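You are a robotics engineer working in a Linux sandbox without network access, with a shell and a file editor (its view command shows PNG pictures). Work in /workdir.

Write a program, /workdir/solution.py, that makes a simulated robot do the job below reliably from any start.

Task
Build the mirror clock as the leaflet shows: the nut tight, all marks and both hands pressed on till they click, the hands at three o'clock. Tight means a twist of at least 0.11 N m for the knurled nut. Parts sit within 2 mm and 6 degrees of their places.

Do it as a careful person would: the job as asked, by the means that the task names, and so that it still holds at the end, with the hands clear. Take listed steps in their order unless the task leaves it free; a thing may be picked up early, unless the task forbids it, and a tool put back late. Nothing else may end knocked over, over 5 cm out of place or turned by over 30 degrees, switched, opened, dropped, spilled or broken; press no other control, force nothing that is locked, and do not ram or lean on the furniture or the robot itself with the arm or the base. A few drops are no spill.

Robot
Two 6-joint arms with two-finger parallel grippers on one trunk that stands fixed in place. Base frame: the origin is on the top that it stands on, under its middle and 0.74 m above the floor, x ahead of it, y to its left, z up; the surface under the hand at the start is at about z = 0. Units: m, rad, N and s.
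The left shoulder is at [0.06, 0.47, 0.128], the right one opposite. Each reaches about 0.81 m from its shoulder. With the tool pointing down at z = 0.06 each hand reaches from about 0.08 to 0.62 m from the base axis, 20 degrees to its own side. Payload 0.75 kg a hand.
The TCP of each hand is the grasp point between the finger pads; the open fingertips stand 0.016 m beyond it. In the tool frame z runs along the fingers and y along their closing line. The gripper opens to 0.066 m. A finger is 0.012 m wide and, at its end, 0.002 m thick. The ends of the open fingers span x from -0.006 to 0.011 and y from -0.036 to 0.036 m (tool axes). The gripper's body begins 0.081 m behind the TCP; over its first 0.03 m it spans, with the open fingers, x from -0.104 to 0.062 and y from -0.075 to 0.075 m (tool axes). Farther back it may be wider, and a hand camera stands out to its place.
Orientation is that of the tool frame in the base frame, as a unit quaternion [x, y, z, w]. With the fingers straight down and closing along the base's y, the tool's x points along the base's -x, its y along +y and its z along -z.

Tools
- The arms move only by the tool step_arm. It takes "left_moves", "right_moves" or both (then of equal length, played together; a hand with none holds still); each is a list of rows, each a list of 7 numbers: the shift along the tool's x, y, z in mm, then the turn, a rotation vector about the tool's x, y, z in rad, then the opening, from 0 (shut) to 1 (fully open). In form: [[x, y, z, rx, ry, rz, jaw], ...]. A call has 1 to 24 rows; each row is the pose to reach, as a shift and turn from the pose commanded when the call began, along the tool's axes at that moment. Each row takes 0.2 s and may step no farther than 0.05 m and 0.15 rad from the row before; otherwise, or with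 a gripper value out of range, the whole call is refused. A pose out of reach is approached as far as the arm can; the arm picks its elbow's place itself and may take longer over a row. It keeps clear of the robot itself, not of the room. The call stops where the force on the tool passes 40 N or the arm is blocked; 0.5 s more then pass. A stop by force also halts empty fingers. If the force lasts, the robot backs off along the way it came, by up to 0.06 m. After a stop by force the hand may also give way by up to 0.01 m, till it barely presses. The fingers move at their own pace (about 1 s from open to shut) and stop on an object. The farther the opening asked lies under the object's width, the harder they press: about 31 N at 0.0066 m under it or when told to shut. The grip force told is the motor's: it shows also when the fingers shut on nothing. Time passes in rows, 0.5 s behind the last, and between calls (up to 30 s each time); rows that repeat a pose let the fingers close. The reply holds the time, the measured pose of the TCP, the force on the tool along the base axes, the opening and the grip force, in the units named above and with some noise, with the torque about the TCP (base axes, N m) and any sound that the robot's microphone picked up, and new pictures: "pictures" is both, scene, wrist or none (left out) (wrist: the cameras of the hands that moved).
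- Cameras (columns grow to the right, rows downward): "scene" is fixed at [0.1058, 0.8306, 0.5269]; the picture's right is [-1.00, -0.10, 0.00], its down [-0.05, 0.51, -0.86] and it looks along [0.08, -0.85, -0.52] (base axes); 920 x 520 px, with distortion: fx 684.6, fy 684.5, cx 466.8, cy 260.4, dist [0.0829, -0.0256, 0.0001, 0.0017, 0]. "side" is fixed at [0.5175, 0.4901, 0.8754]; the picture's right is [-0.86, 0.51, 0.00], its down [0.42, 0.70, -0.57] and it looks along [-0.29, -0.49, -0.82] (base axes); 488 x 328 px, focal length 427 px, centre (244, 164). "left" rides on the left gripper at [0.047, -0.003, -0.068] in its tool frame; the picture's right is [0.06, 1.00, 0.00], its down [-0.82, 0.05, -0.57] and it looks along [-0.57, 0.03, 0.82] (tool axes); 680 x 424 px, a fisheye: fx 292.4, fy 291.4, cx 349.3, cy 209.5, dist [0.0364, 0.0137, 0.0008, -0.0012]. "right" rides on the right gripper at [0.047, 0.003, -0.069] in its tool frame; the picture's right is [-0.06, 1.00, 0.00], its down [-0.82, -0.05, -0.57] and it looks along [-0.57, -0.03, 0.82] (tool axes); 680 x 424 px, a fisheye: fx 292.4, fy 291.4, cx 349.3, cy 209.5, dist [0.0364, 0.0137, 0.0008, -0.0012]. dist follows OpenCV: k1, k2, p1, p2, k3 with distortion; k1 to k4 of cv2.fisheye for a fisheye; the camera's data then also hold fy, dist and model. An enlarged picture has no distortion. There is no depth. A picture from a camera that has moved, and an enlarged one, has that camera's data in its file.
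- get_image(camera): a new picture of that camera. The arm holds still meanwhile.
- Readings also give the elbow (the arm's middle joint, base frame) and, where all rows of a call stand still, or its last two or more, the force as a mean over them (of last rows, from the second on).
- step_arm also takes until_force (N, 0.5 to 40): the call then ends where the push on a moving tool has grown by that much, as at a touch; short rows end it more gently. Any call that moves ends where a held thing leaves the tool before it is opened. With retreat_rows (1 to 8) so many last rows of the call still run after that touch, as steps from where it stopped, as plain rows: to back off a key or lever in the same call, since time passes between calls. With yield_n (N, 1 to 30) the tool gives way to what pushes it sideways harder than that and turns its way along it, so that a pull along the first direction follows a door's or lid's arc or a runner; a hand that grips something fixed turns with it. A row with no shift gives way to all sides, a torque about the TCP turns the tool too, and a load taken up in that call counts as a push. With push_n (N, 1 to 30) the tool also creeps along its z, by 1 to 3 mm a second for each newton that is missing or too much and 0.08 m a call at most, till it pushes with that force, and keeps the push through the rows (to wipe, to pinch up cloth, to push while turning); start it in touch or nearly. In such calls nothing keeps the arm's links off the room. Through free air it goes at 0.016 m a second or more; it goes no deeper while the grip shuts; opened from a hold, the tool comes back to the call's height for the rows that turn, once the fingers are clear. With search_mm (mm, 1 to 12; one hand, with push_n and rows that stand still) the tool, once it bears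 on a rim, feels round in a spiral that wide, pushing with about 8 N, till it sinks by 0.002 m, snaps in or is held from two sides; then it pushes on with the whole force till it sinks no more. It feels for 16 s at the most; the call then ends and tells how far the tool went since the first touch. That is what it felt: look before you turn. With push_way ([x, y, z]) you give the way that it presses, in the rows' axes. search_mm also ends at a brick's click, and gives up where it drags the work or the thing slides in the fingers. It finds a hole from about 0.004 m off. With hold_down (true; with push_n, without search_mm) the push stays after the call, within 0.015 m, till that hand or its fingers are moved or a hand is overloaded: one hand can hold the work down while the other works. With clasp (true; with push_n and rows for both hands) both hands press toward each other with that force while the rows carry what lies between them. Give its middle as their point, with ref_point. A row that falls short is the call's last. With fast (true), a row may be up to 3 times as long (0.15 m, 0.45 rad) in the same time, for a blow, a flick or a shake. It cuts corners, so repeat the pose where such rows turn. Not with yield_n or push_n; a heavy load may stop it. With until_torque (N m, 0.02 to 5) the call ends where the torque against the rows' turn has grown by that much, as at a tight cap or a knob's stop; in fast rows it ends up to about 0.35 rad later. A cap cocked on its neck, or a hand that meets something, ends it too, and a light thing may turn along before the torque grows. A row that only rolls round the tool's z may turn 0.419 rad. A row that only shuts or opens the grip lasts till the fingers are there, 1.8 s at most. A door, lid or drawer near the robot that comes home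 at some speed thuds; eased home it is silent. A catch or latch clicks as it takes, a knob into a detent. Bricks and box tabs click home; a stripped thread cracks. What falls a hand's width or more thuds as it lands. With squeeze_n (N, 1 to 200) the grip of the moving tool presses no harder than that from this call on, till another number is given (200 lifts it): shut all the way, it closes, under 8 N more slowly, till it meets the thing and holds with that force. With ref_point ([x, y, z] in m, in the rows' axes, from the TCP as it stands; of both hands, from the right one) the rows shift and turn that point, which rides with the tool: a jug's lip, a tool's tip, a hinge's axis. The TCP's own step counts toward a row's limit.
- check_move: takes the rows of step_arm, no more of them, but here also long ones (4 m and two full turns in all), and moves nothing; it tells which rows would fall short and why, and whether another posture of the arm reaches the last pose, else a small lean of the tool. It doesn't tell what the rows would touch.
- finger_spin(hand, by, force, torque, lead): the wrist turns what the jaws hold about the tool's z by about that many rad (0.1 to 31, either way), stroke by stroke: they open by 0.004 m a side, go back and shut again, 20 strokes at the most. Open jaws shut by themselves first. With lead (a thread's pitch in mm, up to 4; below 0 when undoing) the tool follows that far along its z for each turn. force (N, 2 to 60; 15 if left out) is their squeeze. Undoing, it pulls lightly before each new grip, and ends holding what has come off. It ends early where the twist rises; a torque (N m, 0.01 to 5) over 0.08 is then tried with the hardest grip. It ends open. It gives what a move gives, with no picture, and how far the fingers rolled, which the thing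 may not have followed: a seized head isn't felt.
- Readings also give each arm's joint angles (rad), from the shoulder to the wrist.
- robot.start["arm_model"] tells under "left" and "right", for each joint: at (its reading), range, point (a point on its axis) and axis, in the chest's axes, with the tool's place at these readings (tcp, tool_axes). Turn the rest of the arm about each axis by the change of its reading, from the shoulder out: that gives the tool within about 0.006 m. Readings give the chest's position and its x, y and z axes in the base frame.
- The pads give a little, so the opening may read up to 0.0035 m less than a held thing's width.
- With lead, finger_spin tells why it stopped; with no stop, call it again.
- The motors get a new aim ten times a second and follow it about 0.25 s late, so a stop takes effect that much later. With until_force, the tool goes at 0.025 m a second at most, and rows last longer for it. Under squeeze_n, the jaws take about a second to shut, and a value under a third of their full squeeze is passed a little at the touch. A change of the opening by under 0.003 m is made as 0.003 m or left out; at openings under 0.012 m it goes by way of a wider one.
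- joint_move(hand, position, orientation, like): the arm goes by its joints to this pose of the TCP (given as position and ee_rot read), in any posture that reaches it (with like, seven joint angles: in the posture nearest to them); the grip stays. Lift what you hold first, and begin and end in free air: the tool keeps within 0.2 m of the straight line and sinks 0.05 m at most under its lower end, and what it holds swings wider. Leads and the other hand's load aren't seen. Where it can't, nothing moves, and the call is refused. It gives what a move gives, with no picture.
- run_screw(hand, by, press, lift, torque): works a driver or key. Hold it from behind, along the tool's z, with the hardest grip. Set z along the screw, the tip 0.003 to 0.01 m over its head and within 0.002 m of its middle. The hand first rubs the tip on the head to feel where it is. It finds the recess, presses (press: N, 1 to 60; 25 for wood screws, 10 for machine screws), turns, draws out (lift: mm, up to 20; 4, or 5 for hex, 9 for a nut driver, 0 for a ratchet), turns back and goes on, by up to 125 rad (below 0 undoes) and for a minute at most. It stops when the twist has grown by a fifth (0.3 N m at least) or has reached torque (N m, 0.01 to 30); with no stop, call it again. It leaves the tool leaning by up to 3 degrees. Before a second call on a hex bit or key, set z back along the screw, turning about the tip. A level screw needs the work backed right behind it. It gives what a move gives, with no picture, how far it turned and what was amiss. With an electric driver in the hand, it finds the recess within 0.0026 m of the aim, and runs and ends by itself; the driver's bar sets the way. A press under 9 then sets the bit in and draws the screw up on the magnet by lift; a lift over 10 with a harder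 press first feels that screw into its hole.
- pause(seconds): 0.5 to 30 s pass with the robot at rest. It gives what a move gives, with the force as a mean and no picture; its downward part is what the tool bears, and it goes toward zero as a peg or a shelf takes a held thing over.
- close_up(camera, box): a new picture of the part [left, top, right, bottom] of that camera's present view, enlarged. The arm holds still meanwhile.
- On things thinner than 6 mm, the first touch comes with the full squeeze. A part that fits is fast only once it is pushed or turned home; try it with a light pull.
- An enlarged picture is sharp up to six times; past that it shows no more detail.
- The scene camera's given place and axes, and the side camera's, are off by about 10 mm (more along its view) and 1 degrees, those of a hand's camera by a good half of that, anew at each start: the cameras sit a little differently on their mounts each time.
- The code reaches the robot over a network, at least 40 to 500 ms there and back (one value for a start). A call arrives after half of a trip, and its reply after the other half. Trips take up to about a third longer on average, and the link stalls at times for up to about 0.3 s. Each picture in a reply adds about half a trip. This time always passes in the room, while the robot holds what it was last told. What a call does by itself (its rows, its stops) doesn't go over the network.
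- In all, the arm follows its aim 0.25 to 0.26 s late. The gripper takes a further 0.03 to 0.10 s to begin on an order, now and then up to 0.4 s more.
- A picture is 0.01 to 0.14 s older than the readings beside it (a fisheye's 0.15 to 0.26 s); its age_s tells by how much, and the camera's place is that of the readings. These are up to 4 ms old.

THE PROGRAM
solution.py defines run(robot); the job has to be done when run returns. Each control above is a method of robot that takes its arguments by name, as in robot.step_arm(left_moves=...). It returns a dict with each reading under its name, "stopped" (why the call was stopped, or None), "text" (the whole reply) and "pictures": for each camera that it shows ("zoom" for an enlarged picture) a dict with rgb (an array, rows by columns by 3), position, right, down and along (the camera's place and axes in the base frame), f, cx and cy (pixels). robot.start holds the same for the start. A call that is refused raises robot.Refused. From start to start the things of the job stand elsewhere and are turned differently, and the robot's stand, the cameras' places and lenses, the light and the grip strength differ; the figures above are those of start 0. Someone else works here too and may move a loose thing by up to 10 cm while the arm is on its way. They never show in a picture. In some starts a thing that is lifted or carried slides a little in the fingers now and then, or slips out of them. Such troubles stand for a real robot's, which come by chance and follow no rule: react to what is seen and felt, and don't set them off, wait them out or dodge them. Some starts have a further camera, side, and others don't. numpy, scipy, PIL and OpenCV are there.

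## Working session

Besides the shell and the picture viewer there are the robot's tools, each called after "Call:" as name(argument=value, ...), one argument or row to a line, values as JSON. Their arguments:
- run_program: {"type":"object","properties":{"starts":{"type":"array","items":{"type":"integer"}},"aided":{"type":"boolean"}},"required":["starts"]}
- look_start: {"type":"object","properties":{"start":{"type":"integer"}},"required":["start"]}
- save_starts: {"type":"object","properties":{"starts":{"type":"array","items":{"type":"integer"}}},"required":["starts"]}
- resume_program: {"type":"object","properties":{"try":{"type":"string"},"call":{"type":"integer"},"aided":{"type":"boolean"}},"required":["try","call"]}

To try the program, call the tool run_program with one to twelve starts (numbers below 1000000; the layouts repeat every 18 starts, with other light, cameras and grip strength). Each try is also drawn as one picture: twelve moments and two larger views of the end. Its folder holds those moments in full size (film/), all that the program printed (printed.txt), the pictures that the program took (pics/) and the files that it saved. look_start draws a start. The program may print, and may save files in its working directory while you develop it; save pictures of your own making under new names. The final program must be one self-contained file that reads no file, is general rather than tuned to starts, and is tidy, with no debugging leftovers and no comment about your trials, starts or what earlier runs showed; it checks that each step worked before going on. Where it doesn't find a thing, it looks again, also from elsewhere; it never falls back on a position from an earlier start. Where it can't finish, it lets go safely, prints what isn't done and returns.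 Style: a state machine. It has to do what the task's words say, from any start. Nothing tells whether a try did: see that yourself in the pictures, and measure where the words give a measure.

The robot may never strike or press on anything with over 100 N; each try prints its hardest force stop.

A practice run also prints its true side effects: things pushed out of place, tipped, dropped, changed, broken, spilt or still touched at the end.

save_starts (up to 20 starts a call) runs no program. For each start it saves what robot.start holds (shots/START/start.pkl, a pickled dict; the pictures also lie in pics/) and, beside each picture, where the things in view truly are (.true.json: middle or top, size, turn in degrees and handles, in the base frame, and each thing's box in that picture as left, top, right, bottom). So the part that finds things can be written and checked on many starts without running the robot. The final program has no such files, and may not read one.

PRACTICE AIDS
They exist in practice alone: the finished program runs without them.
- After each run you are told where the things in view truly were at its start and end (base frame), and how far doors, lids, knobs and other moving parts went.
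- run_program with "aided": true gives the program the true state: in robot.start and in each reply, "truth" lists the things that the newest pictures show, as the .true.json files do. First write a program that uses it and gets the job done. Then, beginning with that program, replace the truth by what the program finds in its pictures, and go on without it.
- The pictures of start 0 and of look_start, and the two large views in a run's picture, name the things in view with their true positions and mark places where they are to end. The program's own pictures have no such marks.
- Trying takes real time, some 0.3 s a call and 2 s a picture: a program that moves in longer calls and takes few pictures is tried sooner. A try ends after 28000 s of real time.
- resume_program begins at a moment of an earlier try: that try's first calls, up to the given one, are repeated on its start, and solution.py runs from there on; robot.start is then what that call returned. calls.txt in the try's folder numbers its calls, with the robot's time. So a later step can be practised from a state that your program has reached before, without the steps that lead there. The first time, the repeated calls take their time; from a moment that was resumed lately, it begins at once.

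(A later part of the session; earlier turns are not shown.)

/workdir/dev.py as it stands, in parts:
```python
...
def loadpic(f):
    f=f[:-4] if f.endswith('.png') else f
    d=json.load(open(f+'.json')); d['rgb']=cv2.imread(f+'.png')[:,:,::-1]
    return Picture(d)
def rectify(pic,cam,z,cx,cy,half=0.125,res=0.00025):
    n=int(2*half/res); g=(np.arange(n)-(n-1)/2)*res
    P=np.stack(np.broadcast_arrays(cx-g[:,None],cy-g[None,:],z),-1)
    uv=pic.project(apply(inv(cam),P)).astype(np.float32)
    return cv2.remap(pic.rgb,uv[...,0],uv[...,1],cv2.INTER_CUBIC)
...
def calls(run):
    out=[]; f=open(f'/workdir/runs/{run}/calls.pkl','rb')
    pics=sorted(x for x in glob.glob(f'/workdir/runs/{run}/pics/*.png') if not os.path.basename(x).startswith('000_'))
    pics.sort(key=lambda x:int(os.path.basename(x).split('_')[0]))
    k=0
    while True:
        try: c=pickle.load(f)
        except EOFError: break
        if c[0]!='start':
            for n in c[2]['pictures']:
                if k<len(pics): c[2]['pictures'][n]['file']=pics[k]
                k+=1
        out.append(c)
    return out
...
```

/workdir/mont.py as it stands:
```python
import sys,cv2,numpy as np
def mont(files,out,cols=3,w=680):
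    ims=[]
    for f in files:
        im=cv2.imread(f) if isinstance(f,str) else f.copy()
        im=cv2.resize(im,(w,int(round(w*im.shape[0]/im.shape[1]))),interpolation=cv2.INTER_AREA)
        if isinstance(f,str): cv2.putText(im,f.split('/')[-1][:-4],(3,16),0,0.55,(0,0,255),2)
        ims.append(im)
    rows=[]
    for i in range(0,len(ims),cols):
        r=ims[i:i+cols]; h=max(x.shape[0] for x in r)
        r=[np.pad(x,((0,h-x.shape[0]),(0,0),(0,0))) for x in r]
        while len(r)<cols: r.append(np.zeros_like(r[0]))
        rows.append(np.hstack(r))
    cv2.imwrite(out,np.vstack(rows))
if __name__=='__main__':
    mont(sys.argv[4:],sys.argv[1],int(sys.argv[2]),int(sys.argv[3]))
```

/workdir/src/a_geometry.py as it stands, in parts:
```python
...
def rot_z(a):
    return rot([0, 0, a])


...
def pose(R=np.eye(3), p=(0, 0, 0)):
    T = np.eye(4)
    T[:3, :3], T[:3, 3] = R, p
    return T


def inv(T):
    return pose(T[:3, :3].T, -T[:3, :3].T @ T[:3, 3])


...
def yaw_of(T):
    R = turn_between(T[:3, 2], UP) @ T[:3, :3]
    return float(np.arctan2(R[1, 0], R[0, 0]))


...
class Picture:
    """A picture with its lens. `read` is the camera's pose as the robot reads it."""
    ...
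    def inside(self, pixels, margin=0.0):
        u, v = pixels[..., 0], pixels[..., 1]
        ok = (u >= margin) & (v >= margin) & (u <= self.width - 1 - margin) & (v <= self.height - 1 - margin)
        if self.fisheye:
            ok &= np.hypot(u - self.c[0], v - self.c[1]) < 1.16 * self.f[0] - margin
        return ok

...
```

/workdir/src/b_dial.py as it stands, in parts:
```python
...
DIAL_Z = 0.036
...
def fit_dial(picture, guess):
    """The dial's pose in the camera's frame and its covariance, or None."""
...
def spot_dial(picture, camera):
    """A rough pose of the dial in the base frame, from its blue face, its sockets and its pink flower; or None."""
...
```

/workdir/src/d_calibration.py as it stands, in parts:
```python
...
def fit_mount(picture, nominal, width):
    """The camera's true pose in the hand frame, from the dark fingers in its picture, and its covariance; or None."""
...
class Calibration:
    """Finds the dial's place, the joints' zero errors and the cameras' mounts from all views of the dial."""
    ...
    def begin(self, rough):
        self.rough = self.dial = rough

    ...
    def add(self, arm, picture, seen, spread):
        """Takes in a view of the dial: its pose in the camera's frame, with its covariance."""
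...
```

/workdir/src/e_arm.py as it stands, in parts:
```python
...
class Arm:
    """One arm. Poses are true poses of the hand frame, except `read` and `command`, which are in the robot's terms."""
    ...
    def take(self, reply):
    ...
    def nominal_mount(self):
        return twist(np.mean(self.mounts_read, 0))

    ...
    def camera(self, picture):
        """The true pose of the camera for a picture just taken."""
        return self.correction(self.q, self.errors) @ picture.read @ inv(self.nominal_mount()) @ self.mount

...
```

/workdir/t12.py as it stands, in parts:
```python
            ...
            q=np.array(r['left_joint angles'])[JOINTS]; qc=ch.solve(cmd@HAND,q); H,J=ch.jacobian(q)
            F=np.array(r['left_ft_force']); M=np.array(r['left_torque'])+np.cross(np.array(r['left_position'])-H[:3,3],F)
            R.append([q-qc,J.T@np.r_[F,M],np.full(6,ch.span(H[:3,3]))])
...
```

View /workdir/my/m.jpg

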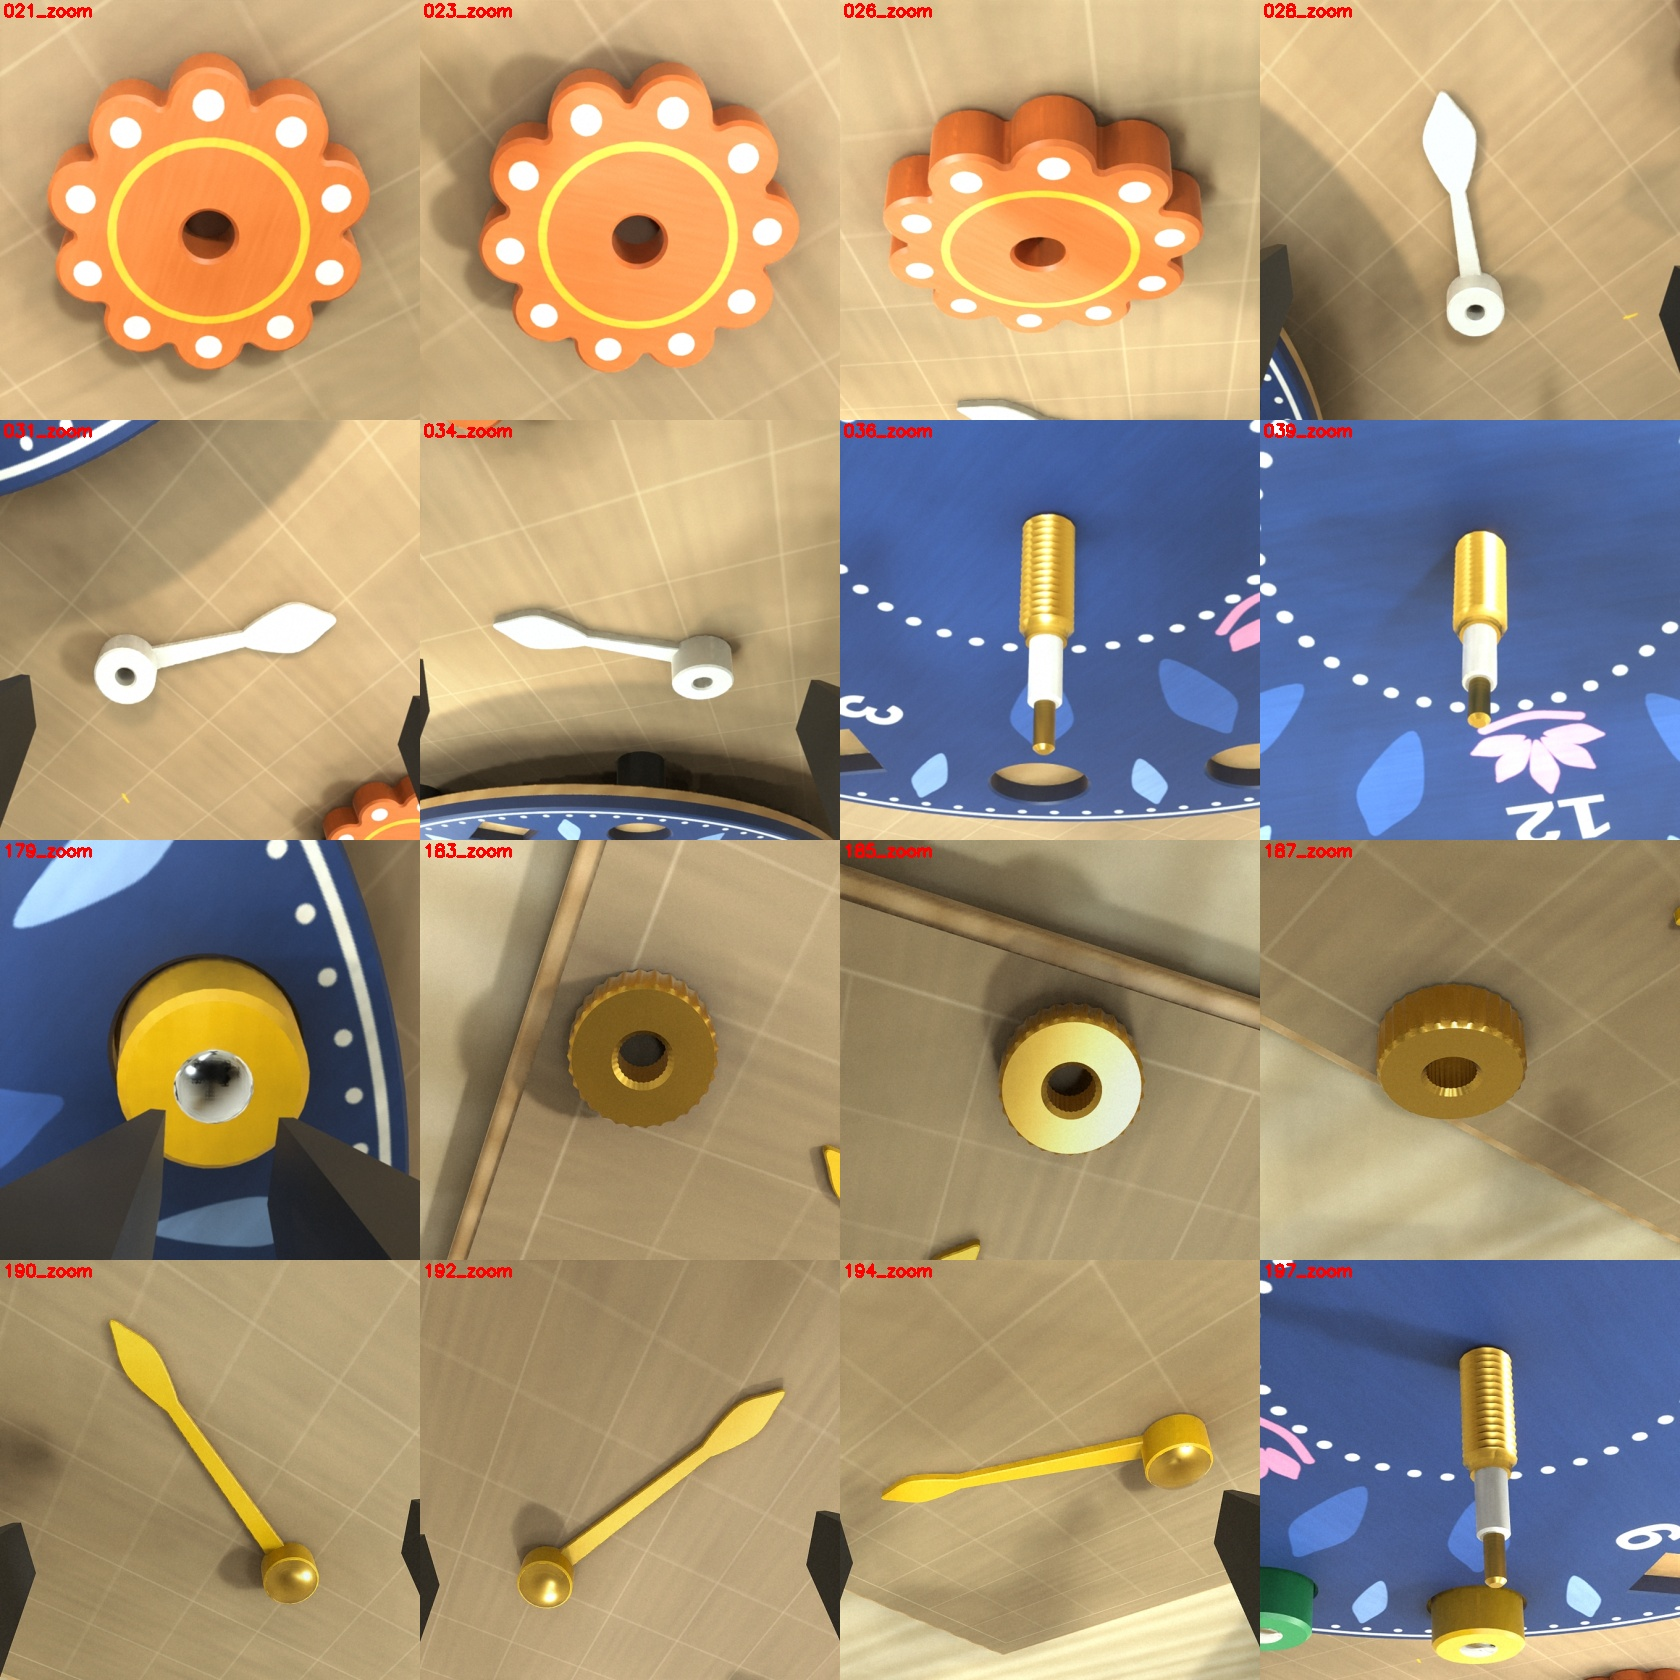

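```bash
cd /workdir
cat >> dev.py <<'EOF'
class _R: pass
def withrgb(r):
    for d in r['pictures'].values():
        if 'file' in d and 'rgb' not in d: d['rgb']=cv2.imread(d['file'])[:,:,::-1]
    return r
def replay(run,ncal=14):
    """list of (index, arm side, picture file, camera pose, hand pose, width, dial)"""
    cache=f'/workdir/my/replay_{run}.pkl'
    if os.path.exists(cache): return pickle.load(open(cache,'rb'))
    C=calls(run); r=_R(); r.start=C[0][2]
    for s in('left','right'): r.start['pictures'][s]['file']=f'/workdir/runs/{run}/pics/000_{s}.png'
    withrgb(r.start); arms={s:Arm(r,s) for s in('left','right')}; cal=Calibration(list(arms.values()))
    def see(a):
        p=a.picture; cam=a.camera(p); f=fit_dial(p,inv(cam)@cal.dial) if cal.views[a] else None
        if f is None:
            D=spot_dial(p,cam)
            if D is None: return
            if cal.dial is None: cal.begin(pose(rot_z(yaw_of(D)),[*D[:2,3],DIAL_Z]))
            f=fit_dial(p,inv(cam)@D)
        if f is not None: cal.add(a,p,f[0],f[1])
    for a in arms.values(): a.seen_mount,a.mount_spread=fit_mount(a.picture,a.nominal_mount(),a.width); a.mount=a.seen_mount
    for a in arms.values(): see(a)
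    out=[]
    for i,(n,kw,rep) in enumerate(C[1:],1):
        if 'left_position' in rep:
            if rep['pictures']: withrgb(rep)
            for a in arms.values():
                a.take(rep)
                if a.picture is not None and i<ncal: see(a)
        for k,d in rep['pictures'].items():
            side=kw.get('camera',k)
            if side in arms:
                a=arms[side]; p=Picture(dict(d,rgb=np.zeros((2,2,3),np.uint8))); d.pop('rgb',None)
                out.append(dict(i=i,side=side,file=d['file'],cam=a.camera(p),hand=a.hand,width=a.width,dial=cal.dial,zoom=k=='zoom',mount=a.mount))
    pickle.dump(out,open(cache,'wb')); return out
def grid(im,half,res,step=0.005):
    im=im.copy(); n=im.shape[0]
    for k in range(-int(half/step),int(half/step)+1):
        u=int(round((n-1)/2+k*step/res)); c=(255,0,255) if k==0 else (0,255,255)
        for v in range(0,n,6): im[v,min(u,n-1)]=c; im[min(u,n-1),v]=c
    return im
EOF
cat > t13.py <<'EOF'
from dev import *
R={r['i']:r for r in replay('009_start0')}
ims=[]
for i,z,c in((15,0.018,(0.378,0.243)),(21,0.0095,(0.372,0.149)),(21,0.018,(0.372,0.149)),(153,0.017,(0.374,-0.329)),(159,0.0095,(0.399,-0.248)),(159,0.019,(0.399,-0.248))):
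    r=R[i]; p=loadpic(r['file']); half=0.05 if i in(21,159) else 0.035
    ims.append(grid(rectify(p,r['cam'],z,*c,half,half/300)[:,:,::-1],half,half/300))
mont(ims,'my/m.jpg',3,600)
EOF
python3 t13.py
```

```text
(no output)
```

View /workdir/my/m.jpg

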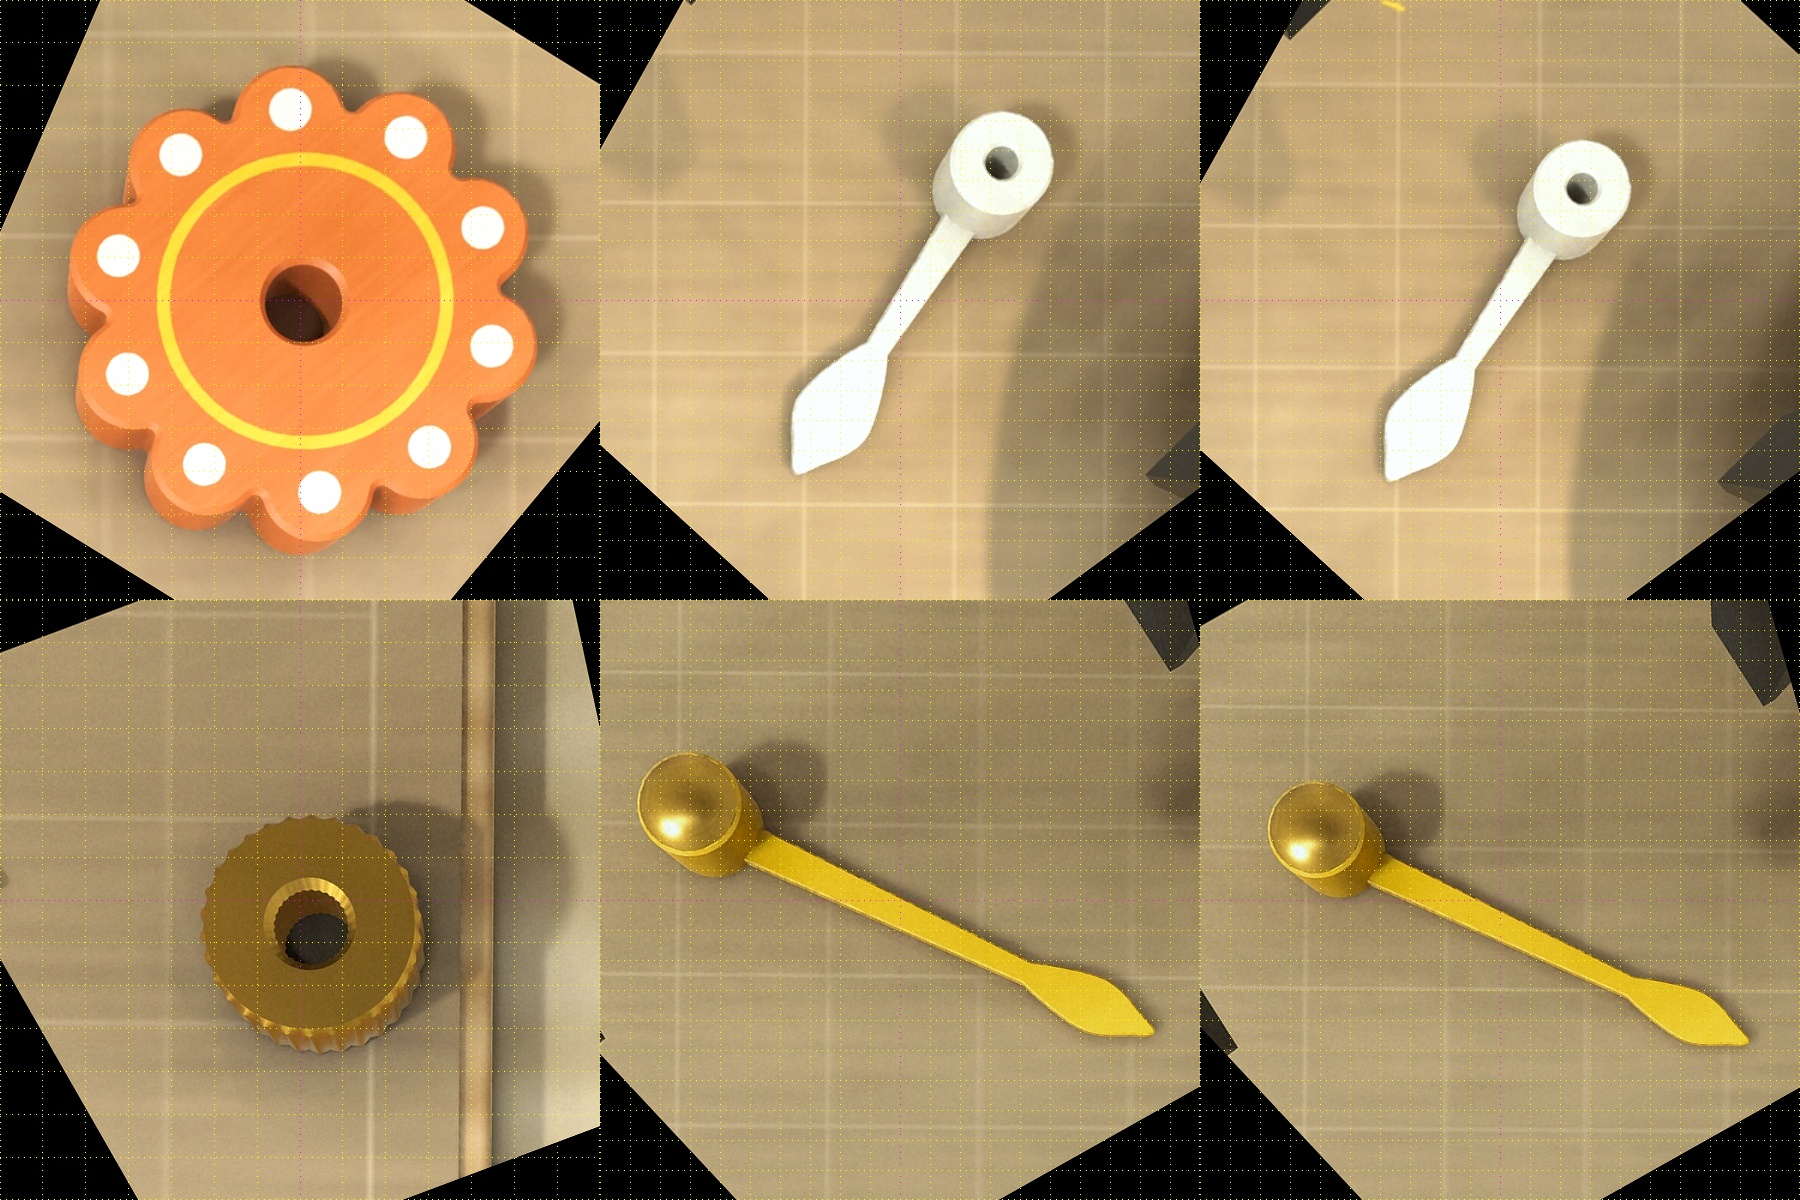

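```bash
cd /workdir && cat > t14.py <<'EOF'
from dev import *
tiles={}
for s in range(18):
    for side in('left','right'):
        f=f'shots/{s}/pics/000_{side}'
        if not os.path.exists(f+'.true.json'): f=glob.glob(f'shots/{s}/pics/*{side}.true.json')[0][:-10]
        p=loadpic(f); T=json.load(open(f+'.true.json'))['things']
        for t in T:
            if 'box' not in t: continue
            l,tp,r,b=t['box']; c=np.array([(l+r)/2,(tp+b)/2]); h=int(max(r-l,b-tp)*0.75)+4
            if not p.inside(c,25): continue
            tiles.setdefault(t['name'],[]).append(cv2.resize(cv2.getRectSubPix(p.rgb[:,:,::-1].copy(),(2*h,2*h),tuple(c)),(84,84),interpolation=cv2.INTER_CUBIC))
rows=[]
for k,v in tiles.items():
    print(k,len(v)); v=v[::max(1,len(v)//20)][:20]
    rows.append(np.hstack(v+[np.zeros((84,84,3),np.uint8)]*(20-len(v))))
cv2.imwrite('my/m.jpg',np.vstack(rows))
EOF
python3 t14.py
```

```text
centre rosette 30
red diamond mark 40
yellow round mark 23
green round mark 27
hour hand 35
minute hand 35
knurled nut 20
```

View /workdir/my/m.jpg

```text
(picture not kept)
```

```bash
cd /workdir && python3 mont.py my/m2.jpg 2 900 shots/0/pics/*scene.png shots/11/pics/*scene.png runs/009_start0/film/*0[36]*.png 2>&1 | tail -1; ls runs/009_start0/film
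```

```text
00_0s.png
01_19s.png
02_45s.png
03_64s.png
04_81s.png
05_99s.png
06_128s.png
07_152s.png
08_180s.png
09_212s.png
10_265s.png
11_308s.png
```

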